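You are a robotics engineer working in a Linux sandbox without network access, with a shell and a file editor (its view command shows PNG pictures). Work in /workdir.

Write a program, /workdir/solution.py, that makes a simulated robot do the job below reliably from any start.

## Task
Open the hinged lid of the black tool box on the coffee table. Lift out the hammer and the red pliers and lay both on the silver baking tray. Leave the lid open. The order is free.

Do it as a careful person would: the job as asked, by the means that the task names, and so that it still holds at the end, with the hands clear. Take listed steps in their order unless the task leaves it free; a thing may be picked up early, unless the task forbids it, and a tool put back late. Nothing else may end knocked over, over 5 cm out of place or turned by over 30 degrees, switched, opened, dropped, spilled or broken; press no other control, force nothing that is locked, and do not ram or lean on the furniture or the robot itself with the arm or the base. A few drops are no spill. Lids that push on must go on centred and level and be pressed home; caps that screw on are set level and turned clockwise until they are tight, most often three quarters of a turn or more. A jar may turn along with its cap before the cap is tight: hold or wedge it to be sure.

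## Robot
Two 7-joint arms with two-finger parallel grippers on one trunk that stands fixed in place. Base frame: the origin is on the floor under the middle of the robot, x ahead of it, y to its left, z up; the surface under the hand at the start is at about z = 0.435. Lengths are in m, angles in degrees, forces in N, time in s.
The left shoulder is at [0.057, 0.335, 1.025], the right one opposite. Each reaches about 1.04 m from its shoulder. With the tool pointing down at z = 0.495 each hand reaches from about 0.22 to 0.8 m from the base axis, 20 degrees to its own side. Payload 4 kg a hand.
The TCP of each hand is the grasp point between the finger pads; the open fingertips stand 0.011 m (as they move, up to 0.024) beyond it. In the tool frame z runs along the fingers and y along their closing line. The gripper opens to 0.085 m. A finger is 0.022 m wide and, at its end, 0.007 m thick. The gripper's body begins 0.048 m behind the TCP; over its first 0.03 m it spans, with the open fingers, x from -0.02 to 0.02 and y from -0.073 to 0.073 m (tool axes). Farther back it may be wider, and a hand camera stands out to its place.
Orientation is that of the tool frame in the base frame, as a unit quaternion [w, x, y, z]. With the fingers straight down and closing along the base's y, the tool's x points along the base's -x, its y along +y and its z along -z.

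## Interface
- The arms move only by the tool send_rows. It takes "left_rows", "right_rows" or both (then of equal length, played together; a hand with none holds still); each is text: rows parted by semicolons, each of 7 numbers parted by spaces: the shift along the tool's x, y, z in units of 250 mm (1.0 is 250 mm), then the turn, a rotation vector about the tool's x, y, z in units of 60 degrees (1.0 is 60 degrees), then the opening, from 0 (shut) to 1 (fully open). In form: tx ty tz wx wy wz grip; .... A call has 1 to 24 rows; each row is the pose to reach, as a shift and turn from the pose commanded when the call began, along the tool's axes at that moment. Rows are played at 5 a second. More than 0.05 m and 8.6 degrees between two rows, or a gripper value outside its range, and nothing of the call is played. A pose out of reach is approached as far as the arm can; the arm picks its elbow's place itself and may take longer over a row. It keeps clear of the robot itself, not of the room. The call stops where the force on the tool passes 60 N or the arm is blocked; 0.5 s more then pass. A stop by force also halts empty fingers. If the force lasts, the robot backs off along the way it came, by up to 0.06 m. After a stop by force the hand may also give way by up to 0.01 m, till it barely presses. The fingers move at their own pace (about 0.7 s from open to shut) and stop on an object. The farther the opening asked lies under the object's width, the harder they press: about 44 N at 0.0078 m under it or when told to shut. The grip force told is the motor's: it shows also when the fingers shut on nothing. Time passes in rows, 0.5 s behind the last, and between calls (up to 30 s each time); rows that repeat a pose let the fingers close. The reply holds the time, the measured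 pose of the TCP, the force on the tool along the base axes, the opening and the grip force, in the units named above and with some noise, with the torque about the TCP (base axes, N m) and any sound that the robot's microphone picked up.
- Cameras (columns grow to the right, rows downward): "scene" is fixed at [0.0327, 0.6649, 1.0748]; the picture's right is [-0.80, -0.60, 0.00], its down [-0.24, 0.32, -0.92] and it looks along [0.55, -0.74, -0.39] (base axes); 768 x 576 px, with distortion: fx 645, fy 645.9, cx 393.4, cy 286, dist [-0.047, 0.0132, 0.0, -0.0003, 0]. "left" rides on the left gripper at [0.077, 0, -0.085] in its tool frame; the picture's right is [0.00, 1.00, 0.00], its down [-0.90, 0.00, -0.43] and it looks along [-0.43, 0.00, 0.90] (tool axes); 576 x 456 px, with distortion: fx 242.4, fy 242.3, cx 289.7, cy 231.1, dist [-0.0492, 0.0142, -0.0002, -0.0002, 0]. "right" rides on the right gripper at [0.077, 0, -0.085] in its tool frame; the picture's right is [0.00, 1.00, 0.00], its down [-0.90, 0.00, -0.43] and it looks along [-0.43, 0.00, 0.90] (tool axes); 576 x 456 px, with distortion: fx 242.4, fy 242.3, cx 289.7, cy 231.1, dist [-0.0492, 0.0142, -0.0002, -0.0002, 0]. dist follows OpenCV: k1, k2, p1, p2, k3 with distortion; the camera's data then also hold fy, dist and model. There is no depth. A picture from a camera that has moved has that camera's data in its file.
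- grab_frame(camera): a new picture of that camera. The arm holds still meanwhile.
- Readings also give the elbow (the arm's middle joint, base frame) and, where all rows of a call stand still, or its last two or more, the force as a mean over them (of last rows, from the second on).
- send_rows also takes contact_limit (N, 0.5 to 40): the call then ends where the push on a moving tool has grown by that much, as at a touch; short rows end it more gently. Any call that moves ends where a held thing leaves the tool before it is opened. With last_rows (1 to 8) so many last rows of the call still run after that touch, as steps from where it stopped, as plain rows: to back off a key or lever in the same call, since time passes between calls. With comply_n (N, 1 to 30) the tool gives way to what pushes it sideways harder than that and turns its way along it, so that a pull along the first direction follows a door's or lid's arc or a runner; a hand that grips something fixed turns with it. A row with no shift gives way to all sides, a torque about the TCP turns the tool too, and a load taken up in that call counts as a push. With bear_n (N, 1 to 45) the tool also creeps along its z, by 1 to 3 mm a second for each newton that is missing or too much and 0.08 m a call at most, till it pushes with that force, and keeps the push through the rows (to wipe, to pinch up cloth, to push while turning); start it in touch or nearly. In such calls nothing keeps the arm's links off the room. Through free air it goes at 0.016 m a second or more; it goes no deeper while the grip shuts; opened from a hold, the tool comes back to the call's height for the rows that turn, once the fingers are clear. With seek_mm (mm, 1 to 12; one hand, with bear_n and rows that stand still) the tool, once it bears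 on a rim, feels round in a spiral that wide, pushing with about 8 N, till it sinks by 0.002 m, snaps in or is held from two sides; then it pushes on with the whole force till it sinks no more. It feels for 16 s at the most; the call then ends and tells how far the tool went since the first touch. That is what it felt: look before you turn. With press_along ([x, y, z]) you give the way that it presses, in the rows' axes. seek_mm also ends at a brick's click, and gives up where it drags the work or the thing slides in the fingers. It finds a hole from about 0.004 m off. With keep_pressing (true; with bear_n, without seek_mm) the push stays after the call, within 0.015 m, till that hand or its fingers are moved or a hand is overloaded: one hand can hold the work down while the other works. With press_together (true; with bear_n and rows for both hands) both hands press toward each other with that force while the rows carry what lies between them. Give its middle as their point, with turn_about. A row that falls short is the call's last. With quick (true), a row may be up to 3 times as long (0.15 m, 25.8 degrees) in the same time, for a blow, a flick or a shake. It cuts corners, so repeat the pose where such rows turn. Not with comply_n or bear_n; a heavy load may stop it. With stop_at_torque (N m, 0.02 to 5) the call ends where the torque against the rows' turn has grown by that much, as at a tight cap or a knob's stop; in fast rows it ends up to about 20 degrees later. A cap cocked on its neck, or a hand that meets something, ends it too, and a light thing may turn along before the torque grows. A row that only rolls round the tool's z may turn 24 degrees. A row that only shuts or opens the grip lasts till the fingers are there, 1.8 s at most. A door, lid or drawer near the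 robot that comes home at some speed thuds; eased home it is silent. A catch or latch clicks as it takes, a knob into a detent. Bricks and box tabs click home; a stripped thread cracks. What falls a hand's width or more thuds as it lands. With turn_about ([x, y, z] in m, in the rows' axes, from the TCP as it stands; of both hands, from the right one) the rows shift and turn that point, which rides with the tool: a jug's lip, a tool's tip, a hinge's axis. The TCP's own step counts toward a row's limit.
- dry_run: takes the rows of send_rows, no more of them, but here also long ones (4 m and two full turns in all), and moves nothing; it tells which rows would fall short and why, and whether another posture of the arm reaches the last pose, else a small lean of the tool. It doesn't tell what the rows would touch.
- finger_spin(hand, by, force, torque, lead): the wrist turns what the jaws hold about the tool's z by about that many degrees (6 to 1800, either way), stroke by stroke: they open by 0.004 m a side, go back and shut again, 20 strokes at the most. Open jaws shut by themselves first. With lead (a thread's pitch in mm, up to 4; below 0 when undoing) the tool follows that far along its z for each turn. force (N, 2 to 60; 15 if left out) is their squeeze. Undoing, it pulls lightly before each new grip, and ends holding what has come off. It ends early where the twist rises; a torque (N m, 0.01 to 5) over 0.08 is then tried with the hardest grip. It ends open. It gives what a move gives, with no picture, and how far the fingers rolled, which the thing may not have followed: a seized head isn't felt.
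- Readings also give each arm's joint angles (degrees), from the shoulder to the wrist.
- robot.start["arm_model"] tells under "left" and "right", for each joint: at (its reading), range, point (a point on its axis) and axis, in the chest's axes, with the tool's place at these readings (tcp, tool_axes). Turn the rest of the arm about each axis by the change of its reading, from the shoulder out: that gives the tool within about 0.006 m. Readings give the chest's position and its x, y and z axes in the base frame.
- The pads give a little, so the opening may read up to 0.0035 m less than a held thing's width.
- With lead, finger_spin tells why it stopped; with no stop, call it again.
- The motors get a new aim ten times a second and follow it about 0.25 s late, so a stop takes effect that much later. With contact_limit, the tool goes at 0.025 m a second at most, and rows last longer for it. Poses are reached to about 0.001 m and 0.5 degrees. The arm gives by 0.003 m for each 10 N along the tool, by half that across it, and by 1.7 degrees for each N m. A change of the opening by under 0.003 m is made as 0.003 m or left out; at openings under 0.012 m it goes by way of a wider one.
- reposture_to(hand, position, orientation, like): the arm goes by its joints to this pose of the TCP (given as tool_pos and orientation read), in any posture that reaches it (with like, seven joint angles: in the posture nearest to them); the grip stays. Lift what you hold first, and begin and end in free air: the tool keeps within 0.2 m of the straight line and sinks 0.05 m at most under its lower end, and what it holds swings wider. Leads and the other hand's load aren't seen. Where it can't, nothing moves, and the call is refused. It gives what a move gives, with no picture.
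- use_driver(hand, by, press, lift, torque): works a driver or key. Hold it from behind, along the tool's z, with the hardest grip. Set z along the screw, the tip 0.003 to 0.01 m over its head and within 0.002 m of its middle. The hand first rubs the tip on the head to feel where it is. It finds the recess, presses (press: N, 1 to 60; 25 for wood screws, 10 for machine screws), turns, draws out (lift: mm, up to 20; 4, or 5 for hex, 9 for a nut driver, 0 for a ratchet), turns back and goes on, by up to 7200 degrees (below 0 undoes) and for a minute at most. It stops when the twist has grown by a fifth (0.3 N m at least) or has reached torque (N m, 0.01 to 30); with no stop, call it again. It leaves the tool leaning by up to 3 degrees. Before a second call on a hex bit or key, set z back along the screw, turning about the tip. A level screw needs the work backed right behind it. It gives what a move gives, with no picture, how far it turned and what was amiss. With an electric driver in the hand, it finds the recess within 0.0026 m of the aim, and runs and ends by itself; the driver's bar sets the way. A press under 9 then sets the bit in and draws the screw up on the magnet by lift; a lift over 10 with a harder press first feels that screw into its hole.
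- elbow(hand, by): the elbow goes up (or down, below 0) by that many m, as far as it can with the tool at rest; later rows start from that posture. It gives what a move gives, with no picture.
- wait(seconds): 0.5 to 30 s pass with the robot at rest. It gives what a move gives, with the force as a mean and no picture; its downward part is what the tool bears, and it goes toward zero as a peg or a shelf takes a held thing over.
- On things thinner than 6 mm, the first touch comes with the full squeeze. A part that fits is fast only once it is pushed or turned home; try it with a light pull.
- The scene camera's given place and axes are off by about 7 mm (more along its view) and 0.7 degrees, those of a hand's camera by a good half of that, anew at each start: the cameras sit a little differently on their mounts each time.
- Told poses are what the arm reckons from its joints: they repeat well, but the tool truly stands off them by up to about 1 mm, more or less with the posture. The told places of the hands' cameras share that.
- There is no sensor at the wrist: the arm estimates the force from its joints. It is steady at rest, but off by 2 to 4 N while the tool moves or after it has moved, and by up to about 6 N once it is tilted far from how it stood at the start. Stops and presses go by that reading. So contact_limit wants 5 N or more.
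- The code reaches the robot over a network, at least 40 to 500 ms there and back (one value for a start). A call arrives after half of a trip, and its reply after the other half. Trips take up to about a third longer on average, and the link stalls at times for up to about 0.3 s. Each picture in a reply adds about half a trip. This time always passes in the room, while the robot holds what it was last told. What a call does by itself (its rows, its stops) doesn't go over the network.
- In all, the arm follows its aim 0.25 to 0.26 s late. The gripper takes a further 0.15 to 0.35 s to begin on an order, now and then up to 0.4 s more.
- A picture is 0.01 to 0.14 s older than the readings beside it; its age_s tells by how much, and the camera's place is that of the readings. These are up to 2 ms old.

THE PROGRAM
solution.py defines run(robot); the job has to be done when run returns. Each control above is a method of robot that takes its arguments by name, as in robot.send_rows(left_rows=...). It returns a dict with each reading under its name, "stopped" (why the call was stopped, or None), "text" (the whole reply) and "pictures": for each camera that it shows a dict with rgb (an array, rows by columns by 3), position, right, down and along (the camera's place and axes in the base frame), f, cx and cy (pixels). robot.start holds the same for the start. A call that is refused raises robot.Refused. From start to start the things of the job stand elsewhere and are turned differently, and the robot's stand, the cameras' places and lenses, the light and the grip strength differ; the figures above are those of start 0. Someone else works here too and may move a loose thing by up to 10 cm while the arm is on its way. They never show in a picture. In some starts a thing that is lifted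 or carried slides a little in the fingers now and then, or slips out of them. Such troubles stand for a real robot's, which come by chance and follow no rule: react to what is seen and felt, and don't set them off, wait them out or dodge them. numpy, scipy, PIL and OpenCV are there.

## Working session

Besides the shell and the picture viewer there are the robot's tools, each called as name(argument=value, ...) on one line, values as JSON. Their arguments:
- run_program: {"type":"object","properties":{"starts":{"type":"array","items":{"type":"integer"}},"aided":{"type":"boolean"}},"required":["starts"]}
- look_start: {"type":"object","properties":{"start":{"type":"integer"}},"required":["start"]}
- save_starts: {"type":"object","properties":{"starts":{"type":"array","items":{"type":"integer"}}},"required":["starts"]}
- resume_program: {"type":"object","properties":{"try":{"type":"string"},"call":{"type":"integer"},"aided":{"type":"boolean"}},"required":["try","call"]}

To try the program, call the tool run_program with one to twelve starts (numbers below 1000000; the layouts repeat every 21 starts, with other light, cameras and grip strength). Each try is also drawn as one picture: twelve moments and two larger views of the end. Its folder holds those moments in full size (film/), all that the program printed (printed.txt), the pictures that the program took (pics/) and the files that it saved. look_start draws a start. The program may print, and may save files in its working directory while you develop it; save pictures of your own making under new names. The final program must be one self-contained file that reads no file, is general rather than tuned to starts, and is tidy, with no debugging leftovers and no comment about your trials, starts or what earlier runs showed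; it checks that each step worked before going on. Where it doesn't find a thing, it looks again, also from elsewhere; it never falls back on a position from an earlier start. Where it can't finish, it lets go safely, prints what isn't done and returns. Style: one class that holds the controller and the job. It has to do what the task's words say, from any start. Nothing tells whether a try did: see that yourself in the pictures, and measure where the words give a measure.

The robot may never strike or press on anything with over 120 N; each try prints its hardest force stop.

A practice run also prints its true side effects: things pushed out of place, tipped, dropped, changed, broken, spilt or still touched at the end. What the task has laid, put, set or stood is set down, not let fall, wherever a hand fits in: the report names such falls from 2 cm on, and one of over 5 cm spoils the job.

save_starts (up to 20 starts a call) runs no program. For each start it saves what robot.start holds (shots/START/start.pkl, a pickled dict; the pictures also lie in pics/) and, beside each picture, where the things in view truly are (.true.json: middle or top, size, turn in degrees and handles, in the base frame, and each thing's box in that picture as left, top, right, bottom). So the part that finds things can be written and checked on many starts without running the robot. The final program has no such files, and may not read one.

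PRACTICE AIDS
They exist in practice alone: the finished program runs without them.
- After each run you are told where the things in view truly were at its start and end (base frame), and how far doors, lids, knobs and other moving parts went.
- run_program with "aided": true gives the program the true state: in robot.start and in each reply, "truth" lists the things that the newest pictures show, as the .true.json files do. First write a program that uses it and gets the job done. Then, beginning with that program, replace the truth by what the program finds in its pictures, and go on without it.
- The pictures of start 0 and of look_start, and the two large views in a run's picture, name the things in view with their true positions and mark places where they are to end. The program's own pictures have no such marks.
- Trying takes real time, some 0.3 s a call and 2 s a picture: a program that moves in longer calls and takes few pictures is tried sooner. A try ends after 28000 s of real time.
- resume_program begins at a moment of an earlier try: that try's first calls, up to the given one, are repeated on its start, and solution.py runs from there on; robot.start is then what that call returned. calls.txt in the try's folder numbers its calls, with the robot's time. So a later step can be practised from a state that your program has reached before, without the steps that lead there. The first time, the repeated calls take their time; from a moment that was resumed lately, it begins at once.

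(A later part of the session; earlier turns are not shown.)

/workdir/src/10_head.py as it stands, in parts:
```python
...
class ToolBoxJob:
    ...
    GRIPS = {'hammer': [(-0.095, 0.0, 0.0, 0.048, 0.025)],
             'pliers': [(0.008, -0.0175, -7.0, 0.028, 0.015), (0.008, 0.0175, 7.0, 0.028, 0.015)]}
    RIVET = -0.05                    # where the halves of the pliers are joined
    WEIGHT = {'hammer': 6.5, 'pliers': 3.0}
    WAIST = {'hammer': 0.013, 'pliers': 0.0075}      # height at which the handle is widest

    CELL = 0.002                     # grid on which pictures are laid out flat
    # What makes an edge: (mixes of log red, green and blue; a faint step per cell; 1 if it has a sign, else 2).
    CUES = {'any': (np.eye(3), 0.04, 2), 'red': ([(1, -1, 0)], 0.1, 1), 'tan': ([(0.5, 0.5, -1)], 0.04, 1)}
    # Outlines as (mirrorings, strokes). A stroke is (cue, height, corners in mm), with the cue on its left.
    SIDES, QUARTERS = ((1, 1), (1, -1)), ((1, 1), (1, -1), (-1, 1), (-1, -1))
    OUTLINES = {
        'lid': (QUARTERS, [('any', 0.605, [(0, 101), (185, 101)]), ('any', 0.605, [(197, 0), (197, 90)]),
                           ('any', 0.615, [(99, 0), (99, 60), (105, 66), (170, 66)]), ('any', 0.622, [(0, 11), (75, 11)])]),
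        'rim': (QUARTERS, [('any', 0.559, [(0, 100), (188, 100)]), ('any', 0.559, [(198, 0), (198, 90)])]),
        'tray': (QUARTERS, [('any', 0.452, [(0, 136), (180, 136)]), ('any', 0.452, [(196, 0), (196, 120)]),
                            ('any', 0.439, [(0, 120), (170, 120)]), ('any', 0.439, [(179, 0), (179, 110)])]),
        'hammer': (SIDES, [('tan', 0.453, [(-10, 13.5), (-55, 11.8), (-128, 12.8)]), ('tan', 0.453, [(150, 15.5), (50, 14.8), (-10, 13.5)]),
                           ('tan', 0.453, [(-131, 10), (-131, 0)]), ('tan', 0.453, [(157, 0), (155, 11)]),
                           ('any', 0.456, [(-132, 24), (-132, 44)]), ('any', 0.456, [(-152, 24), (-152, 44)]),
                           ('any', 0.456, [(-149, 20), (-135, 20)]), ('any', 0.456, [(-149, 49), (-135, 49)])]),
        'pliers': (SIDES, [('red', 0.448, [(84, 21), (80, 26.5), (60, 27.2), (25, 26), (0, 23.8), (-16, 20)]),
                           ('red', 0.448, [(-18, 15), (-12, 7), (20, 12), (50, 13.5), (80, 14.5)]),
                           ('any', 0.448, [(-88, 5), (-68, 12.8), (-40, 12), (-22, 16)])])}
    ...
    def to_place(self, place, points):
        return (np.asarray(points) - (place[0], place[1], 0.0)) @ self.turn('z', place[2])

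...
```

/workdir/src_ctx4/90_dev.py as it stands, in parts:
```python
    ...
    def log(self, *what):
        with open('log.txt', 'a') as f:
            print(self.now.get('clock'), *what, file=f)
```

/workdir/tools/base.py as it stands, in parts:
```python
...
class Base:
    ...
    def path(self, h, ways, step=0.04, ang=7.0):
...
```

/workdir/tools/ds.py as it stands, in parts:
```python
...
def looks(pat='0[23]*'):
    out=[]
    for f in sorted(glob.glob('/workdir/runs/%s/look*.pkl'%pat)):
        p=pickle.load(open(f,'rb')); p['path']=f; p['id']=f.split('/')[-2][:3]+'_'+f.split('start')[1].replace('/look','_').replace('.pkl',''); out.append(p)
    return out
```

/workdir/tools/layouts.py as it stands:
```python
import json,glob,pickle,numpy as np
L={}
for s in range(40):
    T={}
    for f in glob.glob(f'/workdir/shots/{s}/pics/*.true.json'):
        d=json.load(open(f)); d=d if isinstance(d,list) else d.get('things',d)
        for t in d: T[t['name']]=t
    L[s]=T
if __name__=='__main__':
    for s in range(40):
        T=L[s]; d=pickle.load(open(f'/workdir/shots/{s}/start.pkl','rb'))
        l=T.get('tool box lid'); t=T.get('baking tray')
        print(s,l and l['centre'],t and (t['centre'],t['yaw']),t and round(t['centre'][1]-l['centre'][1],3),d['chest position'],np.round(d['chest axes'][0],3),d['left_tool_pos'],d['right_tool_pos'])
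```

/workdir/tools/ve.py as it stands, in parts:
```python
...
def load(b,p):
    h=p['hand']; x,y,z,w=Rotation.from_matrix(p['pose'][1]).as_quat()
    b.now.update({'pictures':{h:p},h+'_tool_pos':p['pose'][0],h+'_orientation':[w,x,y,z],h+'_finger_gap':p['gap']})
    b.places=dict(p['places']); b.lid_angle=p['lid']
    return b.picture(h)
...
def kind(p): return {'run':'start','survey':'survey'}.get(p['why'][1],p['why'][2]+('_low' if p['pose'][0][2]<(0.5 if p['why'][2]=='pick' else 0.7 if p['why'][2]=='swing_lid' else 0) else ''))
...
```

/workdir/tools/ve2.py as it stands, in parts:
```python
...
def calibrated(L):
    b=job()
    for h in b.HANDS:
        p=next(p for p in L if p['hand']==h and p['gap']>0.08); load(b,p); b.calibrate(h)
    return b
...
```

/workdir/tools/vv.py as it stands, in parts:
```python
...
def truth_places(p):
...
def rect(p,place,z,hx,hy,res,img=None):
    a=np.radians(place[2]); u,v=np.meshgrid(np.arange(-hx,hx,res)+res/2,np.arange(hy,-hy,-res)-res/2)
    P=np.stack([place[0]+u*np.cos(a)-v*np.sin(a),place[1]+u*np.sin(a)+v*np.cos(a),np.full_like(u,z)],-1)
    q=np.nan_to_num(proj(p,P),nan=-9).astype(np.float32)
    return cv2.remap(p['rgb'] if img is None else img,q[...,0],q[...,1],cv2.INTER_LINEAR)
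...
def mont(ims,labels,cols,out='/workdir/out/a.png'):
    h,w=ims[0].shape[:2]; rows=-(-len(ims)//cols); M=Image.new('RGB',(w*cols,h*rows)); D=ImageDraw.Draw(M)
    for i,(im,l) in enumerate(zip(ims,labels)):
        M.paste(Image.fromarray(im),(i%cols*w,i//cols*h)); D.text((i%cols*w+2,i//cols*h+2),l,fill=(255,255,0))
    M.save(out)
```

```bash
cd /workdir/tools; export OMP_NUM_THREADS=1; time python3 x1.py pliers,lid,rim,tray far && python3 x2.py pliers,lid,rim,tray far
```

```text
== pliers ('survey', 'abs') n 5 top good 0 t 3.2
   false 5 rank [(0.21, 0.66, '028_119_23'), (0.21, 1.0, '030_129_16'), (0.19, 1.0, '028_126_16'), (0.18, 1.0, '030_139_16')] [0.19 0.21 0.21]
   false 5 strength [(0.26, 0.66, '028_119_23'), (0.21, 1.0, '030_129_16'), (0.19, 1.0, '028_126_16'), (0.18, 1.0, '030_139_16')] [0.19 0.22 0.24]
   false 5 weakest [(0.12, 0.66, '028_119_23'), (0.07, 1.0, '028_126_16'), (0.06, 1.0, '030_137_16'), (0.04, 1.0, '030_139_16')] [0.06 0.08 0.1 ]
== pliers ('survey', 'far') n 18 top good 0 t 3.2
   false 18 rank [(0.26, 1.0, '028_111_16'), (0.24, 1.0, '030_143_26'), (0.23, 1.0, '030_145_16'), (0.23, 1.0, '028_120_43')] [0.21 0.23 0.24]
   false 18 strength [(0.28, 0.66, '030_142_16'), (0.26, 1.0, '028_111_16'), (0.25, 0.72, '028_123_16'), (0.24, 1.0, '030_143_26')] [0.22 0.24 0.25]
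   false 18 weakest [(0.23, 0.66, '030_142_16'), (0.15, 1.0, '030_143_26'), (0.14, 1.0, '028_111_16'), (0.11, 1.0, '030_145_16')] [0.06 0.11 0.15]
== pliers ('survey', 'near') n 85 top good 81 t 3.2
   err mean [ 0.79 -2.35 -0.6 ] sd [2.41 2.31 0.95] max [7.67 7.45 5.11]
   true rank [(0.64, '028_111_25'), (0.64, '028_123_25'), (0.65, '028_119_32')] med 0.73
   true strength [(0.64, '028_111_25'), (0.64, '028_123_25'), (0.65, '028_119_32')] med 0.73
   true weakest [(0.37, '028_123_25'), (0.39, '028_119_32'), (0.4, '028_109_28')] med 0.55
   true seen [(1.0, '028_106_12'), (1.0, '028_106_21'), (1.0, '028_106_24')] med 1.0
   margin [(0.16, '028_114_21'), (0.17, '028_109_28'), (0.19, '028_125_21'), (0.2, '028_111_17')]
   BAD 028_112_28 [0.67, 0.67, 0.47, 1.0] [-1.53 -5.26 -9.69] [[0.53, 0.53, 0.29, 1.0]]
   BAD 028_120_58 [0.69, 0.69, 0.41, 1.0] [  2.42 -11.84  -9.35] [[0.34, 0.34, 0.0, 1.0]]
   BAD 030_129_28 [0.69, 0.69, 0.45, 1.0] [  1.23 -12.53  -8.17] [[0.34, 0.34, 0.02, 1.0]]
   BAD 030_141_35 [0.66, 0.66, 0.45, 1.0] [  4.84  -7.39 -15.02] [[0.34, 0.34, 0.01, 1.0]]
== lid ('survey', 'abs') n 62 top good 0 t 1.3
   false 62 rank [(0.25, 1.0, '030_127_16'), (0.23, 0.94, '030_137_11'), (0.23, 0.75, '028_109_16'), (0.21, 1.0, '030_142_11')] [0.18 0.19 0.21]
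   false 62 strength [(0.26, 0.75, '028_109_16'), (0.25, 1.0, '030_127_16'), (0.24, 0.94, '030_137_11'), (0.23, 0.86, '028_114_16')] [0.19 0.2  0.21]
   false 62 weakest [(0.12, 0.79, '028_107_25'), (0.1, 0.78, '028_107_16'), (0.09, 0.86, '028_114_16'), (0.08, 0.77, '030_145_16')] [0.02 0.05 0.06]
== lid ('survey', 'far') n 24 top good 11 t 1.3
   err mean [ 0.49 -6.5   0.79] sd [2.22 7.24 2.48] max [ 4.3  14.15  4.81]
   true rank [(0.17, '028_107_03'), (0.19, '028_109_03'), (0.19, '028_119_03')] med 0.21
   true strength [(0.21, '028_119_03'), (0.23, '028_107_03'), (0.23, '028_109_03')] med 0.24
   true weakest [(0.07, '028_109_03'), (0.08, '028_107_03'), (0.08, '028_119_03')] med 0.13
   true seen [(0.55, '028_107_03'), (0.7, '028_114_03'), (0.72, '028_109_03')] med 0.78
   margin [(0.01, '028_107_03'), (0.01, '028_109_03'), (0.02, '028_120_03'), (0.03, '028_114_03')]
   false 12 rank [(0.21, 0.72, '030_139_03'), (0.2, 0.87, '028_118_03'), (0.19, 1.0, '030_141_03'), (0.19, 0.79, '030_145_03')] [0.18 0.19 0.2 ]
   false 12 strength [(0.24, 0.72, '030_139_03'), (0.22, 0.79, '030_145_03'), (0.21, 0.87, '028_118_03'), (0.21, 0.77, '028_112_03')] [0.2  0.21 0.22]
   false 12 weakest [(0.07, 0.73, '028_111_03'), (0.05, 1.0, '030_141_03'), (0.05, 0.79, '030_145_03'), (0.04, 0.78, '030_137_03')] [0.03 0.05 0.05]
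== lid ('survey', 'near') n 48 top good 48 t 1.3
   err mean [ 1.06 -2.63 -0.37] sd [2.69 1.62 0.37] max [7.36 6.04 1.19]
   true rank [(0.28, '028_112_08'), (0.29, '028_107_08'), (0.29, '028_126_08')] med 0.34
   true strength [(0.28, '028_112_08'), (0.29, '028_107_08'), (0.29, '028_126_08')] med 0.34
   true weakest [(0.15, '028_126_08'), (0.16, '028_107_08'), (0.17, '028_112_08')] med 0.23
   true seen [(1.0, '028_106_04'), (1.0, '028_106_08'), (1.0, '028_107_04')] med 1.0
   margin [(0.08, '028_125_08'), (0.08, '028_126_08'), (0.11, '028_114_08'), (0.12, '028_112_04')]
== rim ('survey', 'abs') n 72 top good 0 t 0.2
   false 72 rank [(0.32, 1.0, '028_114_04'), (0.32, 0.91, '028_112_04'), (0.31, 0.58, '030_134_03'), (0.31, 1.0, '028_114_08')] [0.23 0.26 0.29]
   false 72 strength [(0.45, 0.4, '028_126_03'), (0.41, 0.58, '030_134_03'), (0.39, 0.6, '028_112_03'), (0.39, 0.62, '030_139_03')] [0.23 0.31 0.34]
   false 72 weakest [(0.4, 0.4, '028_126_03'), (0.3, 0.58, '030_134_03'), (0.28, 0.62, '030_139_03'), (0.25, 0.6, '028_112_03')] [0.03 0.16 0.22]
== rim ('survey', 'far') n 26 top good 12 t 0.2
   err mean [ 1.49 -3.75  0.07] sd [3.01 3.86 0.66] max [6.25 9.47 1.15]
   true rank [(0.22, '028_114_16'), (0.24, '030_131_16'), (0.26, '028_120_43')] med 0.27
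   true strength [(0.26, '028_114_16'), (0.27, '030_131_16'), (0.28, '028_120_43')] med 0.32
   true weakest [(0.04, '028_120_43'), (0.05, '028_114_16'), (0.05, '030_131_16')] med 0.16
   true seen [(0.58, '030_129_16'), (0.58, '030_129_28'), (0.69, '028_114_16')] med 0.74
   margin [(0.0, '028_125_16'), (0.0, '030_131_16'), (0.0, '030_136_16'), (0.01, '028_120_43')]
   false 14 rank [(0.33, 0.48, '028_111_16'), (0.3, 0.61, '030_141_16'), (0.3, 0.72, '028_112_16'), (0.26, 0.62, '030_138_16')] [0.25 0.28 0.3 ]
   false 14 strength [(0.48, 0.48, '028_111_16'), (0.38, 0.61, '030_141_16'), (0.35, 0.72, '028_112_16'), (0.33, 0.62, '030_138_16')] [0.29 0.34 0.37]
   false 14 weakest [(0.38, 0.48, '028_111_16'), (0.25, 0.72, '028_112_16'), (0.19, 0.69, '028_126_16'), (0.17, 0.71, '030_145_16')] [0.11 0.17 0.23]
== rim ('survey', 'near') n 36 top good 36 t 0.2
   err mean [-0.26 -0.44 -0.03] sd [3.39 1.96 0.27] max [7.23 4.46 0.65]
   true rank [(0.27, '028_111_17'), (0.29, '028_111_11'), (0.31, '028_114_21')] med 0.36
   true strength [(0.27, '028_111_17'), (0.29, '028_111_11'), (0.31, '028_114_21')] med 0.36
   true weakest [(0.19, '028_111_11'), (0.19, '028_111_17'), (0.22, '028_114_21')] med 0.28
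   true seen [(1.0, '028_106_11'), (1.0, '028_107_11'), (1.0, '028_107_21')] med 1.0
   margin [(0.01, '028_125_11'), (0.05, '030_143_11'), (0.05, '030_145_11'), (0.06, '030_142_11')]
== tray ('survey', 'far') n 67 top good 14 t 1.0
   err mean [-0.93  1.44 -0.3 ] sd [3.58 4.74 1.02] max [ 9.7  10.75  3.63]
   true rank [(0.19, '030_129_04'), (0.2, '028_106_04'), (0.21, '030_142_08')] med 0.29
   true strength [(0.21, '030_142_08'), (0.23, '030_129_04'), (0.27, '028_111_04')] med 0.3
   true weakest [(0.09, '030_142_08'), (0.13, '030_129_04'), (0.18, '028_107_08')] med 0.25
   true seen [(0.43, '028_106_04'), (0.44, '030_127_04'), (0.66, '030_129_04')] med 0.93
   margin [(0.02, '028_106_04'), (0.02, '030_129_04'), (0.03, '030_127_04'), (0.03, '030_142_08')]
   false 51 rank [(0.25, 0.51, '028_109_17'), (0.23, 0.76, '030_142_11'), (0.21, 0.59, '028_109_04'), (0.21, 0.81, '028_118_11')] [0.19 0.2  0.2 ]
   false 51 strength [(0.35, 0.51, '028_109_17'), (0.29, 0.44, '028_112_04'), (0.28, 0.52, '028_123_11'), (0.28, 0.53, '028_120_28')] [0.23 0.26 0.27]
   false 51 weakest [(0.16, 0.51, '028_109_17'), (0.16, 0.55, '030_129_11'), (0.15, 0.53, '028_120_28'), (0.13, 0.55, '028_106_11')] [0.02 0.07 0.11]
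== tray ('survey', 'near') n 50 top good 50 t 1.0
   err mean [ 0.05 -0.2  -0.2 ] sd [2.16 2.07 0.36] max [5.53 4.25 1.23]
   true rank [(0.27, '028_106_16'), (0.27, '028_123_16'), (0.28, '028_109_03')] med 0.31
   true strength [(0.28, '028_106_16'), (0.28, '028_109_03'), (0.28, '028_120_43')] med 0.31
   true weakest [(0.17, '028_112_16'), (0.17, '028_120_43'), (0.17, '028_123_16')] med 0.23
   true seen [(0.86, '030_127_16'), (0.93, '028_106_16'), (0.96, '028_120_43')] med 1.0
   margin [(0.03, '030_136_16'), (0.07, '028_106_16'), (0.08, '028_109_03'), (0.08, '028_125_16')]
real	5m41.634s
user	11m7.357s
sys	0m3.027s
```

```bash
cd /workdir/tools; cat > x3.py <<'E'
import pickle,sys,numpy as np
np.set_printoptions(precision=2,suppress=True,linewidth=220)
def good(e): return e is not None and np.hypot(*e[:2])<16 and abs(e[2])<16
def false(e): return e is None or np.hypot(*e[:2])>25 or abs(e[2])>20
r2=lambda x:round(float(x),2)
for s in sys.argv[1].split(','):
  R=pickle.load(open('/workdir/out/x_%s_far.pkl'%s,'rb'))
  near=lambda r:r['far'] is not None and r['far']<(0.17 if s in('hammer','pliers') else 0.08)
  for nm,m in (('rank',lambda f:f['rank']),('r+w',lambda f:(f['rank']+f['weakest']*f['seen'])/2),('tot+w',lambda f:(f['strength']+f['weakest'])*f['seen']/2),('w',lambda f:f['weakest']*f['seen'])):
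    N=[r for r in R if near(r)]
    t=sorted((r2(max([m(f) for f in r['fits'] if good(f['err'])],default=0)),r['id']) for r in N)
    mg=sorted((r2(max([m(f) for f in r['fits'] if good(f['err'])],default=0)-max([m(f) for f in r['fits'] if false(f['err'])],default=0)),r['id']) for r in N)
    u=sorted(((r2(m(f)),r2(f['seen']),r['id']) for r in R if not near(r) for f in r['fits'] if false(f['err'])),reverse=True)
    print(s,nm,'true',t[:2],t[len(t)//2][0],'margin',mg[:2],'false',u[:3])
  if s=='lid':
    for suf in('_04','_08'):
        E=np.array([r['fits'][0]['err'] for r in R if near(r) and r['id'].endswith(suf)]); print(suf,E.mean(0),E.std(0))
  if s=='rim':
    for r in R:
        if near(r):
            f=max([f for f in r['fits'] if false(f['err'])],key=lambda f:f['rank']); 
            if r['fits'][0]['rank']-f['rank']<0.09: print(r['id'],f['err'],f['detail'][0],r['fits'][0]['detail'][0])
E
python3 x3.py lid,rim,tray,hammer,pliers; python3 layouts.py | head -30
```

```text
lid rank true [(0.28, '028_112_08'), (0.29, '028_107_08')] 0.34 margin [(0.08, '028_125_08'), (0.08, '028_126_08')] false [(0.25, 1.0, '030_127_16'), (0.23, 1.0, '030_127_16'), (0.23, 0.94, '030_137_11')]
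lid r+w true [(0.22, '028_107_08'), (0.22, '028_112_08')] 0.28 margin [(0.09, '028_126_08'), (0.12, '030_134_08')] false [(0.15, 1.0, '030_137_11'), (0.15, 1.0, '030_137_11'), (0.14, 1.0, '030_142_11')]
lid tot+w true [(0.22, '028_107_08'), (0.22, '028_112_08')] 0.28 margin [(0.09, '028_126_08'), (0.12, '030_134_08')] false [(0.15, 1.0, '030_137_11'), (0.15, 1.0, '030_137_11'), (0.14, 1.0, '030_142_11')]
lid w true [(0.15, '028_126_08'), (0.16, '028_107_08')] 0.23 margin [(0.09, '028_126_08'), (0.12, '028_118_08')] false [(0.1, 0.79, '028_107_25'), (0.09, 1.0, '030_137_11'), (0.09, 1.0, '030_137_11')]
_04 [ 0.53 -1.81 -0.46] [2.13 1.38 0.25]
_08 [ 1.59 -3.46 -0.27] [3.06 1.42 0.44]
rim rank true [(0.27, '028_111_17'), (0.29, '028_111_11')] 0.36 margin [(0.01, '028_125_11'), (0.05, '030_143_11')] false [(0.33, 0.48, '028_111_16'), (0.32, 1.0, '028_114_04'), (0.32, 1.0, '028_114_04')]
rim r+w true [(0.23, '028_111_17'), (0.24, '028_111_11')] 0.32 margin [(0.04, '028_125_11'), (0.05, '030_143_11')] false [(0.26, 0.48, '028_111_16'), (0.24, 1.0, '028_114_04'), (0.24, 0.72, '028_112_16')]
rim tot+w true [(0.23, '028_111_17'), (0.24, '028_111_11')] 0.32 margin [(0.04, '028_125_11'), (0.05, '030_143_11')] false [(0.24, 1.0, '028_114_04'), (0.23, 1.0, '028_114_04'), (0.23, 1.0, '028_114_04')]
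rim w true [(0.19, '028_111_11'), (0.19, '028_111_17')] 0.28 margin [(0.04, '030_131_11'), (0.04, '030_131_12')] false [(0.18, 0.72, '028_112_16'), (0.18, 0.48, '028_111_16'), (0.17, 0.77, '028_112_16')]
028_111_11 [25.68  0.19  1.66] [0.39 0.15 0.24 0.1  0.32 0.23 0.07 0.08] [0.33 0.25 0.17 0.32 0.18 0.17 0.47 0.46]
028_118_11 [  0.46 -61.63  -0.18] [-0.01  0.33  0.18  0.29  0.14  0.41  0.53  0.46] [0.39 0.24 0.33 0.24 0.27 0.31 0.54 0.53]
028_118_16 [-74.84  -0.    -0.  ] [0.35 0.28 0.23 0.17 0.3  0.46 0.   0.  ] [0.41 0.28 0.35 0.29 0.25 0.25 0.49 0.51]
028_123_11 [ -2.45 -60.77  -0.3 ] [-0.01  0.33  0.13  0.28  0.11  0.31  0.53  0.43] [0.39 0.23 0.31 0.2  0.24 0.24 0.49 0.52]
028_125_11 [-35.09  -2.81  -0.19] [0.39 0.26 0.38 0.15 0.13 0.27 0.74 0.6 ] [0.4  0.28 0.46 0.13 0.26 0.5  0.47 0.48]
030_131_11 [27.58  0.9   0.33] [0.33 0.22 0.25 0.23 0.32 0.23 0.07 0.24] [0.33 0.27 0.29 0.25 0.18 0.19 0.52 0.55]
030_131_12 [27.69  0.47  0.4 ] [0.37 0.23 0.23 0.23 0.34 0.24 0.08 0.24] [0.38 0.26 0.28 0.26 0.18 0.21 0.53 0.56]
030_137_11 [58.2   1.56 -0.12] [0.28 0.24 0.32 0.19 0.44 0.41 0.13 0.18] [0.31 0.18 0.4  0.2  0.42 0.53 0.42 0.46]
030_138_11 [ -4.05 -63.63  -0.68] [0.03 0.3  0.16 0.35 0.1  0.32 0.47 0.5 ] [0.38 0.31 0.33 0.3  0.18 0.22 0.49 0.51]
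030_142_11 [56.24 -0.72 -0.62] [0.36 0.21 0.46 0.28 0.57 0.56 0.21 0.18] [0.46 0.28 0.51 0.33 0.29 0.48 0.48 0.49]
030_143_11 [47.87  0.04 -0.27] [ 0.3   0.23  0.27  0.21  0.4   0.32 -0.04  0.34] [0.35 0.26 0.31 0.24 0.1  0.27 0.47 0.52]
030_145_11 [ -3.64 -63.49  -0.06] [-0.01  0.39  0.16  0.36  0.14  0.41  0.51  0.42] [0.4  0.33 0.31 0.25 0.21 0.24 0.52 0.49]
tray rank true [(0.27, '028_106_16'), (0.27, '028_123_16')] 0.31 margin [(0.03, '030_136_16'), (0.07, '028_106_16')] false [(0.25, 0.51, '028_109_17'), (0.24, 0.96, '028_114_04'), (0.23, 0.87, '030_142_11')]
tray r+w true [(0.22, '028_106_16'), (0.22, '028_120_43')] 0.27 margin [(0.07, '030_136_16'), (0.11, '028_106_16')] false [(0.19, 0.86, '030_142_04'), (0.17, 0.51, '028_109_17'), (0.16, 0.96, '028_114_04')]
tray tot+w true [(0.21, '028_106_16'), (0.22, '028_120_43')] 0.27 margin [(0.07, '030_136_16'), (0.11, '028_106_16')] false [(0.18, 0.86, '030_142_04'), (0.16, 0.96, '028_114_04'), (0.13, 0.61, '028_114_04')]
tray w true [(0.17, '028_106_16'), (0.17, '028_112_16')] 0.23 margin [(0.12, '028_120_43'), (0.12, '030_136_16')] false [(0.15, 0.86, '030_142_04'), (0.08, 0.96, '028_114_04'), (0.08, 0.84, '030_142_08')]
hammer rank true [(0.52, '028_112_16'), (0.52, '028_112_28')] 0.66 margin [(0.08, '028_112_16'), (0.08, '028_119_23')] false [(0.36, 1.0, '028_106_16'), (0.36, 1.0, '028_106_16'), (0.32, 1.0, '028_106_16')]
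hammer r+w true [(0.32, '028_112_16'), (0.33, '028_112_28')] 0.53 margin [(0.08, '028_112_16'), (0.08, '030_127_16')] false [(0.23, 1.0, '028_106_16'), (0.22, 1.0, '028_106_16'), (0.22, 0.49, '028_125_17')]
hammer tot+w true [(0.32, '028_112_16'), (0.33, '028_112_28')] 0.53 margin [(0.08, '028_112_16'), (0.08, '030_127_16')] false [(0.23, 1.0, '028_106_16'), (0.22, 1.0, '028_106_16'), (0.19, 1.0, '028_106_16')]
hammer w true [(0.13, '028_112_16'), (0.15, '028_112_28')] 0.4 margin [(0.06, '030_129_16'), (0.06, '030_129_28')] false [(0.13, 0.49, '028_125_17'), (0.12, 0.64, '028_112_17'), (0.12, 0.62, '028_126_17')]
pliers rank true [(0.64, '028_111_25'), (0.64, '028_123_25')] 0.73 margin [(0.16, '028_114_21'), (0.17, '028_109_28')] false [(0.26, 1.0, '028_111_16'), (0.25, 1.0, '028_111_16'), (0.24, 1.0, '030_143_26')]
pliers r+w true [(0.51, '028_123_25'), (0.53, '028_111_25')] 0.64 margin [(0.12, '028_114_21'), (0.15, '028_125_21')] false [(0.2, 1.0, '028_111_16'), (0.19, 1.0, '030_143_26'), (0.19, 1.0, '028_111_16')]
pliers tot+w true [(0.51, '028_123_25'), (0.53, '028_111_25')] 0.64 margin [(0.15, '028_114_21'), (0.17, '028_109_28')] false [(0.2, 1.0, '028_111_16'), (0.19, 1.0, '030_143_26'), (0.19, 1.0, '028_111_16')]
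pliers w true [(0.37, '028_123_25'), (0.4, '028_119_32')] 0.55 margin [(0.05, '028_114_21'), (0.09, '028_125_21')] false [(0.15, 1.0, '030_143_26'), (0.15, 0.66, '030_142_16'), (0.14, 1.0, '028_123_16')]
0 [0.406, 0.061, 0.602] ([0.59, -0.287, 0.444], -3.0) -0.348 [-0.0001, -0.0001, 1.0248] [ 1. -0.  0.] [0.562, 0.2787, 0.9157] [0.5274, -0.1309, 0.9269]
1 [0.572, 0.111, 0.602] ([0.384, -0.149, 0.444], -2.0) -0.26 [-0.0001, -0.0, 1.0248] [ 1. -0.  0.] [0.5287, 0.3756, 1.0066] [0.527, -0.1307, 0.9593]
2 [0.57, 0.065, 0.602] ([0.736, -0.235, 0.444], -9.0) -0.3 [-0.0001, 0.0001, 1.0248] [ 1. -0.  0.] [0.4891, 0.2369, 0.9891] [0.5186, -0.1619, 0.9454]
3 [0.572, 0.111, 0.602] ([0.398, -0.204, 0.444], 4.0) -0.315 [-0.0, 0.0001, 1.0245] [ 1. -0.  0.] [0.537, 0.3237, 0.9371] [0.5318, -0.1157, 0.9792]
4 [0.694, 0.061, 0.602] ([0.611, -0.248, 0.444], -167.0) -0.309 [-0.0001, 0.0001, 1.0248] [ 1. -0.  0.] [0.5511, 0.3316, 0.9097] [0.5164, -0.1676, 1.0068]
5 [0.672, 0.061, 0.602] ([0.635, -0.267, 0.444], 172.0) -0.328 [0.0001, 0.0002, 1.0247] [ 1. -0.  0.] [0.4926, 0.2295, 0.9765] [0.5772, -0.2445, 0.9438]
6 [0.645, 0.111, 0.602] ([0.736, -0.205, 0.444], -12.0) -0.316 [-0.0001, -0.0, 1.0249] [1. 0. 0.] [0.5308, 0.3684, 0.983] [0.5334, -0.1025, 0.9968]
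7 [0.57, 0.166, 0.602] ([0.497, -0.185, 0.444], -72.0) -0.351 [0.0, 0.0001, 1.0248] [ 1. -0.  0.] [0.5808, 0.4476, 0.9065] [0.4581, -0.0464, 0.9386]
8 [0.678, 0.061, 0.602] ([0.584, -0.257, 0.444], 3.0) -0.318 [-0.0, -0.0002, 1.0248] [1. 0. 0.] [0.5716, 0.2579, 0.9306] [0.5147, -0.1732, 1.0023]
9 [0.467, 0.111, 0.602] ([0.555, -0.169, 0.444], 2.0) -0.28 [-0.0, -0.0001, 1.025] [1. 0. 0.] [0.5208, 0.3492, 0.9837] [0.5681, -0.1773, 0.9207]
10 [0.433, 0.061, 0.602] ([0.421, -0.227, 0.444], -1.0) -0.288 [0.0001, -0.0001, 1.0248] [1. 0. 0.] [0.5421, 0.3144, 0.9995] [0.5266, -0.1349, 0.9839]
11 [0.57, 0.161, 0.602] ([0.525, -0.232, 0.444], 177.0) -0.393 [0.0001, -0.0001, 1.0249] [1. 0. 0.] [0.546, 0.4067, 0.9833] [0.5296, -0.1216, 0.9326]
12 [0.613, 0.111, 0.602] ([0.639, -0.204, 0.444], -177.0) -0.315 [-0.0, 0.0, 1.0248] [ 1. -0.  0.] [0.5771, 0.3137, 0.9563] [0.5341, -0.0987, 0.8981]
13 [0.718, 0.161, 0.602] ([0.617, -0.183, 0.444], 177.0) -0.344 [0.0001, -0.0002, 1.0248] [ 1. -0.  0.] [0.5972, 0.4578, 0.939] [0.5209, -0.1543, 0.936]
14 [0.696, 0.161, 0.602] ([0.676, -0.155, 0.444], -176.0) -0.316 [-0.0001, -0.0001, 1.0249] [ 1. -0.  0.] [0.4845, 0.3985, 0.9879] [0.5238, -0.1445, 0.9676]
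15 [0.706, 0.161, 0.602] ([0.662, -0.143, 0.444], -173.0) -0.304 [-0.0002, -0.0001, 1.0248] [1. 0. 0.] [0.5413, 0.3159, 0.935] [0.4541, -0.0705, 0.9072]
16 [0.52, 0.073, 0.602] ([0.52, -0.238, 0.444], 180.0) -0.311 [0.0001, -0.0, 1.0248] [ 1. -0.  0.] [0.5654, 0.2724, 0.9212] [0.5197, -0.1599, 1.0047]
17 [0.581, 0.161, 0.602] ([0.604, -0.167, 0.444], 166.0) -0.328 [-0.0, -0.0002, 1.0249] [ 1. -0.  0.] [0.4913, 0.3107, 0.8994] [0.5302, -0.12, 0.8981]
18 [0.652, 0.111, 0.602] ([0.638, -0.194, 0.444], -164.0) -0.305 [0.0001, 0.0001, 1.0249] [1. 0. 0.] [0.5446, 0.3105, 0.9348] [0.5786, -0.1959, 0.9302]
19 [0.674, 0.061, 0.602] ([0.657, -0.27, 0.444], -12.0) -0.331 [0.0002, 0.0, 1.0247] [1. 0. 0.] [0.5838, 0.2269, 0.8983] [0.5942, -0.1965, 0.9182]
20 [0.424, 0.061, 0.602] ([0.402, -0.23, 0.444], 7.0) -0.291 [0.0001, 0.0, 1.0249] [ 1. -0.  0.] [0.5515, 0.298, 0.9027] [0.5304, -0.1182, 0.9203]
21 [0.406, 0.061, 0.602] ([0.59, -0.287, 0.444], -3.0) -0.348 [-0.0001, -0.0, 1.0247] [ 1. -0.  0.] [0.5849, 0.2381, 0.9264] [0.5875, -0.218, 0.9021]
22 [0.572, 0.111, 0.602] ([0.384, -0.149, 0.444], -2.0) -0.26 [-0.0001, 0.0002, 1.0247] [ 1. -0.  0.] [0.5107, 0.3095, 1.0064] [0.5299, -0.1203, 0.9966]
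23 [0.57, 0.065, 0.602] ([0.736, -0.235, 0.444], -9.0) -0.3 [0.0, 0.0, 1.0248] [ 1. -0.  0.] [0.5558, 0.2549, 0.9326] [0.5247, -0.1395, 0.9718]
24 [0.572, 0.111, 0.602] ([0.398, -0.204, 0.444], 4.0) -0.315 [-0.0001, 0.0, 1.0246] [ 1. -0.  0.] [0.5813, 0.3951, 0.9063] [0.5289, -0.1265, 0.9896]
25 [0.694, 0.061, 0.602] ([0.611, -0.248, 0.444], -167.0) -0.309 [0.0001, -0.0002, 1.0249] [ 1. -0.  0.] [0.5663, 0.2699, 0.9578] [0.5372, -0.225, 0.9234]
26 [0.672, 0.061, 0.602] ([0.635, -0.267, 0.444], 172.0) -0.328 [0.0, -0.0002, 1.0249] [1. 0. 0.] [0.4809, 0.2521, 1.0062] [0.5594, -0.2362, 0.9463]
27 [0.645, 0.111, 0.602] ([0.736, -0.205, 0.444], -12.0) -0.316 [-0.0001, -0.0, 1.0248] [1. 0. 0.] [0.5172, 0.355, 1.0064] [0.5128, -0.1795, 0.9803]
28 [0.57, 0.166, 0.602] ([0.497, -0.185, 0.444], -72.0) -0.351 [0.0001, 0.0002, 1.0246] [1. 0. 0.] [0.4739, 0.4111, 1.0012] [0.4572, -0.0455, 0.9259]
29 [0.678, 0.061, 0.602] ([0.584, -0.257, 0.444], 3.0) -0.318 [-0.0002, 0.0001, 1.0248] [ 1. -0.  0.] [0.5563, 0.29, 0.9091] [0.5132, -0.1787, 0.9549]
```

```bash
cd /workdir/tools; export OMP_NUM_THREADS=1; cat > x4.py <<'E'
from x1 import *
acc={};n=0;ims=[]
for d in sorted(glob.glob('/workdir/runs/028_*')+glob.glob('/workdir/runs/030_*')):
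    L=looks(os.path.basename(d)); b=calibrated(L)
    p=next((p for p in L if kind(p)=='survey' and p['asked']==['box'] and truth_places(p).get('lid',0)>60),None)
    if p is None: continue
    pic=load(b,p); T=truth_places(p); n+=1
    print(p['id'],b.to_place(T['box'],pic['position']).round(3),T['lid'],T['box'])
    for z in (0.559,0.759):
        im=rect(pic,T['box'],z,0.3,0.3,0.001).astype(np.float32); f=cv2.GaussianBlur(np.log(im+12),(0,0),1.4)
        s=(np.gradient(f,axis=1)+1j*np.gradient(f,axis=0))*2; e=(s**2).sum(2)/((abs(s)**2).sum(2)+0.04**2)
        acc[z]=acc.get(z,0)+e; acc[z,1]=acc.get((z,1),0)+im
for z in (0.559,0.759):
    e=acc[z]/n; im=np.dstack([np.clip(e.real,0,1),np.clip(-e.real,0,1),np.abs(e.imag)]); 
    for im in ((im*255).astype(np.uint8),gam(acc[z,1]/n,0.6)):
        im=np.ascontiguousarray(im)
        for x in range(0,601,50): cv2.line(im,(x,0),(x,8),(255,255,0)); cv2.line(im,(0,x),(8,x),(255,255,0))
        ims.append(im)
mont(ims,['a']*4,2)
E
python3 x4.py
```

```text
028_106_11 [-0.097 -0.003  0.952] 105.0 [ 0.573  0.11  -2.291]
028_107_11 [-0.102  0.002  0.949] 105.0 [ 0.571  0.063 -1.718]
028_109_11 [-0.103  0.003  0.953] 105.0 [ 0.698  0.053 -1.146]
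028_111_11 [-0.099 -0.002  0.948] 105.0 [ 0.648  0.111 -2.291]
028_112_11 [-0.092 -0.001  0.947] 105.0 [ 0.574  0.163 -1.146]
028_114_11 [-0.101 -0.005  0.941] 105.0 [ 0.471  0.11  -1.146]
028_118_11 [-0.1    0.003  0.957] 105.0 [0.719 0.155 0.   ]
028_119_11 [-0.103  0.     0.959] 105.0 [ 0.698  0.16  -2.291]
028_120_11 [-0.103 -0.003  0.95 ] 105.0 [ 0.709  0.155 -1.146]
028_123_11 [-0.101 -0.004  0.958] 105.0 [ 0.653  0.112 -1.718]
028_125_11 [-0.1    0.003  0.963] 105.0 [ 0.427  0.058 -1.146]
028_126_11 [-0.099  0.003  0.948] 105.0 [ 0.408  0.059 -1.146]
030_127_11 [-0.1    0.005  0.958] 105.0 [ 0.574  0.106 -1.146]
030_129_11 [-0.099  0.002  0.956] 105.0 [ 0.574  0.108 -1.718]
030_131_11 [-0.098 -0.002  0.957] 105.0 [ 0.676  0.055 -1.146]
030_134_11 [-0.101 -0.002  0.962] 105.0 [ 0.681  0.057 -1.146]
030_136_11 [-0.098  0.002  0.955] 105.0 [ 0.435  0.057 -1.718]
030_137_11 [-0.097 -0.003  0.948] 105.0 [ 0.571  0.159 -2.291]
030_138_11 [-0.101 -0.003  0.963] 105.0 [ 0.616  0.109 -1.146]
030_139_11 [-0.097 -0.001  0.947] 105.0 [0.72  0.152 0.573]
030_141_11 [-0.101 -0.001  0.951] 105.0 [ 0.71   0.156 -1.146]
030_142_11 [-0.1    0.001  0.954] 105.0 [ 0.523  0.069 -1.146]
030_143_11 [-0.103 -0.005  0.959] 105.0 [ 0.584  0.159 -1.146]
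030_145_11 [-0.095  0.     0.953] 105.0 [ 0.676  0.058 -1.718]
```

View /workdir/out/a.png

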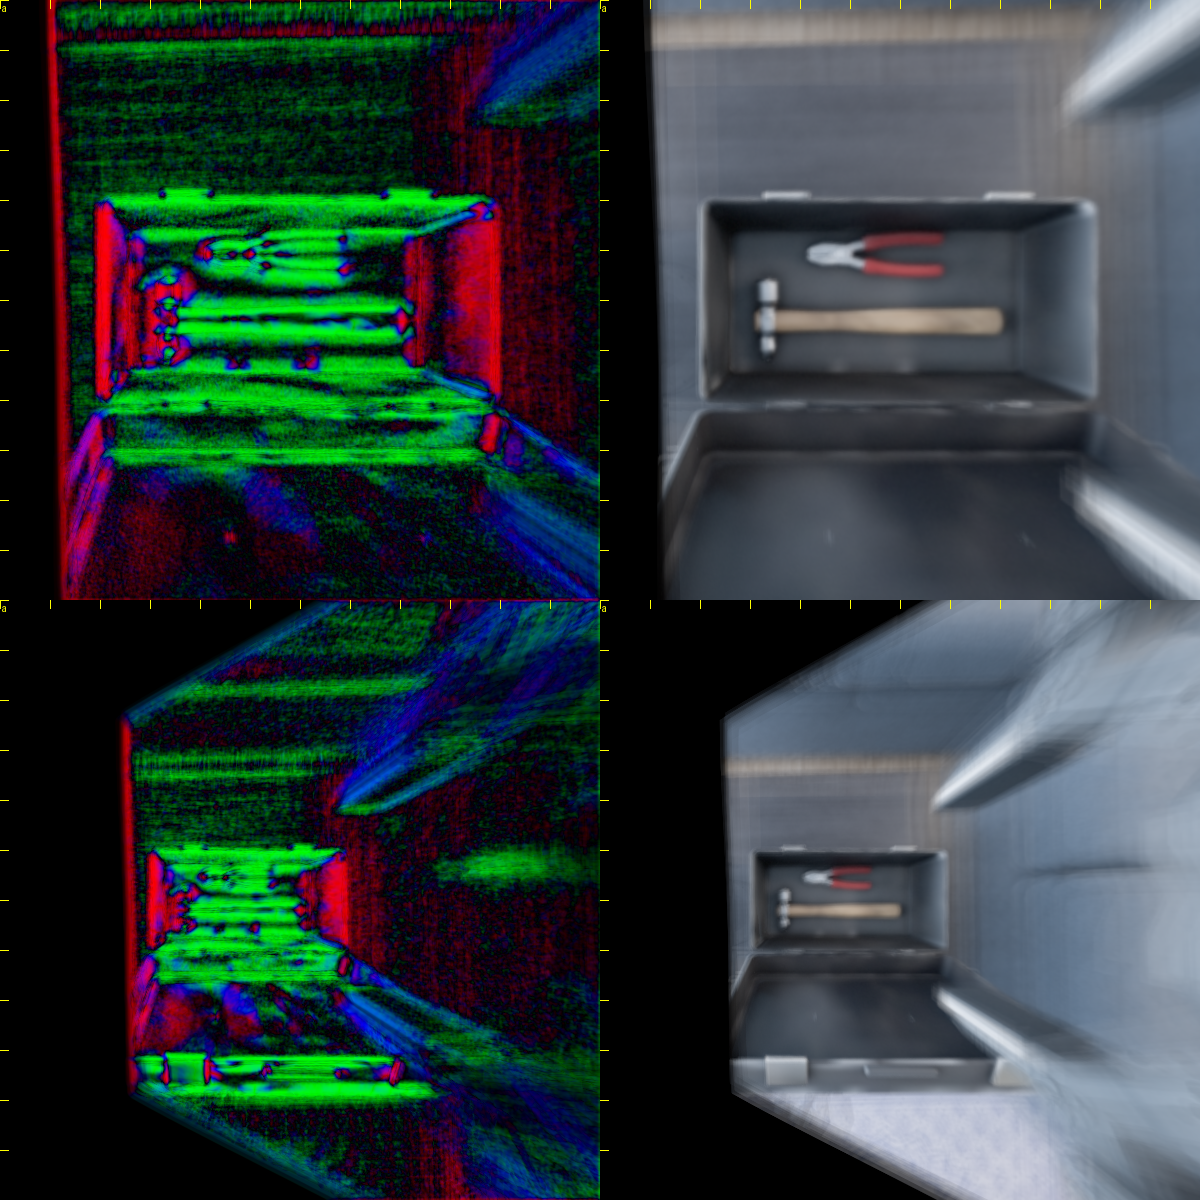

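```bash
cd /workdir && python3 - <<'E'
p='src/10_head.py'; s=open(p).read()
old=s[s.index("        'rim': (QUARTERS"):s.index("        'tray': (QUARTERS")]
new="""        'rim': (ENDS, [('dark', 0.559, [(185, 97), (0, 97)]), ('dark', 0.559, [(0, -99), (185, -99)]),
                       ('dark', 0.559, [(194, -88), (194, 0)]), ('dark', 0.559, [(194, 0), (194, 88)]),
                       ('dark', 0.559, [(90, 109), (131, 109)]), ('dark', 0.759, [(0, -157), (150, -157)])]),
"""
s=s.replace(old,new)
s=s.replace("""    SIDES, QUARTERS = ((1, 1), (1, -1)), ((1, 1), (1, -1), (-1, 1), (-1, -1))
""","""    SIDES, ENDS, QUARTERS = ((1, 1), (1, -1)), ((1, 1), (-1, 1)), ((1, 1), (1, -1), (-1, 1), (-1, -1))
""")
s=s.replace("""'tan': ([(0.5, 0.5, -1)], 0.04, 1)}""","""'tan': ([(0.5, 0.5, -1)], 0.04, 1),
            'dark': ([(-0.3, -0.4, -0.3)], 0.08, 1)}""")
open(p,'w').write(s)
E
cd tools; export OMP_NUM_THREADS=1; python3 x1.py rim far && python3 x2.py rim far && python3 x3.py rim; cat > x5.py <<'E'
import pickle,sys,numpy as np
np.set_printoptions(precision=2,suppress=True,linewidth=220)
s=sys.argv[1]
R=pickle.load(open('/workdir/out/x_%s_far.pkl'%s,'rb'))
A=np.array([r['fits'][0]['detail'] for r in R if r['far'] is not None and r['far']<0.08])
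print(np.median(A[:,0],0)); print(A[:,0].min(0)); print(A[:,1].mean(0))
E
python3 x5.py rim
```

```text
== rim ('survey', 'abs') n 72 top good 0 t 0.4
   false 72 rank [(0.41, 0.95, '030_127_08'), (0.41, 0.95, '028_106_08'), (0.41, 0.96, '028_114_08'), (0.4, 0.95, '030_127_04')] [0.3  0.35 0.38]
   false 72 strength [(0.61, 0.4, '030_127_03'), (0.59, 0.4, '028_106_03'), (0.52, 0.57, '030_129_03'), (0.45, 0.51, '028_107_03')] [0.32 0.4  0.42]
   false 72 weakest [(0.51, 0.29, '028_126_03'), (0.39, 0.4, '030_127_03'), (0.34, 0.51, '028_107_03'), (0.32, 0.4, '028_106_03')] [0.05 0.12 0.17]
== rim ('survey', 'far') n 26 top good 16 t 0.4
   err mean [-2.58  1.1  -0.11] sd [4.75 3.05 0.49] max [11.66  6.74  0.93]
   true rank [(0.33, '028_107_16'), (0.36, '028_107_25'), (0.42, '028_114_16')] med 0.47
   true strength [(0.46, '028_107_16'), (0.48, '028_119_23'), (0.5, '028_107_25')] med 0.58
   true weakest [(0.13, '028_106_16'), (0.13, '028_107_16'), (0.13, '028_107_25')] med 0.26
   true seen [(0.49, '030_127_16'), (0.51, '030_129_28'), (0.53, '028_107_16')] med 0.77
   margin [(0.0, '028_107_16'), (0.04, '028_107_25'), (0.09, '028_114_16'), (0.11, '030_142_16')]
   false 9 rank [(0.39, 0.8, '030_138_16'), (0.37, 0.74, '028_111_16'), (0.33, 0.91, '030_131_16'), (0.31, 0.82, '030_139_16')] [0.31 0.35 0.37]
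   false 9 strength [(0.44, 0.8, '030_138_16'), (0.43, 0.74, '028_111_16'), (0.38, 0.61, '028_126_16'), (0.35, 0.91, '030_131_16')] [0.34 0.4  0.43]
   false 9 weakest [(0.26, 0.74, '028_111_16'), (0.16, 0.61, '028_126_16'), (0.15, 0.82, '030_139_16'), (0.14, 0.8, '030_138_16')] [0.11 0.16 0.18]
== rim ('survey', 'near') n 36 top good 36 t 0.4
   err mean [-2.11 -0.46 -0.13] sd [2.34 1.66 0.29] max [7.31 3.66 0.84]
   true rank [(0.66, '028_112_11'), (0.68, '030_137_11'), (0.69, '028_114_11')] med 0.75
   true strength [(0.68, '028_112_11'), (0.7, '030_137_11'), (0.71, '028_114_11')] med 0.77
   true weakest [(0.5, '028_112_11'), (0.5, '030_137_11'), (0.54, '028_109_17')] med 0.67
   true seen [(0.91, '028_109_17'), (0.94, '028_112_11'), (0.94, '028_114_21')] med 0.95
   margin [(0.11, '030_127_11'), (0.11, '030_137_11'), (0.13, '030_131_12'), (0.14, '030_131_11')]
rim rank true [(0.66, '028_112_11'), (0.68, '030_137_11')] 0.75 margin [(0.11, '030_127_11'), (0.11, '030_137_11')] false [(0.41, 0.96, '028_114_08'), (0.41, 0.95, '030_127_08'), (0.41, 0.95, '028_106_08')]
rim r+w true [(0.57, '028_112_11'), (0.58, '030_137_11')] 0.69 margin [(0.15, '030_127_11'), (0.15, '030_137_11')] false [(0.28, 0.74, '028_111_16'), (0.27, 0.86, '030_141_16'), (0.27, 0.4, '030_127_03')]
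rim tot+w true [(0.56, '028_112_11'), (0.57, '030_137_11')] 0.68 margin [(0.14, '030_137_11'), (0.15, '030_127_11')] false [(0.25, 0.95, '030_127_08'), (0.25, 0.86, '030_141_16'), (0.25, 0.74, '028_111_16')]
rim w true [(0.47, '028_112_11'), (0.47, '030_137_11')] 0.63 margin [(0.18, '030_137_11'), (0.19, '030_127_11')] false [(0.19, 0.74, '028_111_16'), (0.18, 0.66, '028_114_03'), (0.17, 0.51, '028_107_03')]
[0.89 0.92 0.69 0.77 0.59 0.78 0.49 0.86 0.87 0.88 0.38 0.79]
[0.8  0.82 0.59 0.46 0.08 0.56 0.08 0.53 0.78 0.8  0.04 0.58]
[1.   1.   1.   1.   1.   1.   1.   1.   1.   1.   0.43 1.  ]Traceback (most recent call last):
  File "/workdir/tools/x3.py", line 21, in <module>
    f=max([f for f in r['fits'] if false(f['err'])],key=lambda f:f['rank']);
ValueError: max() iterable argument is empty
```

```bash
cd /workdir/tools; export OMP_NUM_THREADS=1; cat > x4.py <<'E'
from x1 import *
acc={};n={};ims=[]
for d in sorted(glob.glob('/workdir/runs/028_*')+glob.glob('/workdir/runs/030_*')):
    L=looks(os.path.basename(d)); b=calibrated(L)
    for name,z in (('box',0.612),('tray',0.45)):
      p=next((p for p in L if kind(p)=='survey' and p['asked']==[name]),None)
      pic=load(b,p); T=truth_places(p); n[name]=n.get(name,0)+1
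      im=rect(pic,T[name],z,0.23,0.16,0.0005).astype(np.float32); f=cv2.GaussianBlur(np.log(im+12).mean(2),(0,0),2.8)
      s=(np.gradient(f,axis=1)+1j*np.gradient(f,axis=0))*4; e=s/np.sqrt(abs(s)**2+0.06**2)
      acc[name]=acc.get(name,0)+e; acc[name,1]=acc.get((name,1),0)+im
for z in ('box','tray'):
    e=acc[z]/n[z]; hsv=np.dstack([(np.degrees(np.angle(e))%360)/2,np.full(e.shape,255),np.abs(e)*255]).astype(np.uint8)
    for im in (cv2.cvtColor(hsv,cv2.COLOR_HSV2RGB),gam(acc[z,1]/n[z],0.6)):
        im=np.ascontiguousarray(im)
        for x in range(-220,221,20): cv2.line(im,(460+2*x,0),(460+2*x,8+8*(x%100==0)),(255,255,255)); cv2.line(im,(0,320+2*x),(8+8*(x%100==0),320+2*x),(255,255,255))
        ims.append(im)
mont(ims,['a']*4,2)
E
python3 x4.py
```

```text
(no output)
```

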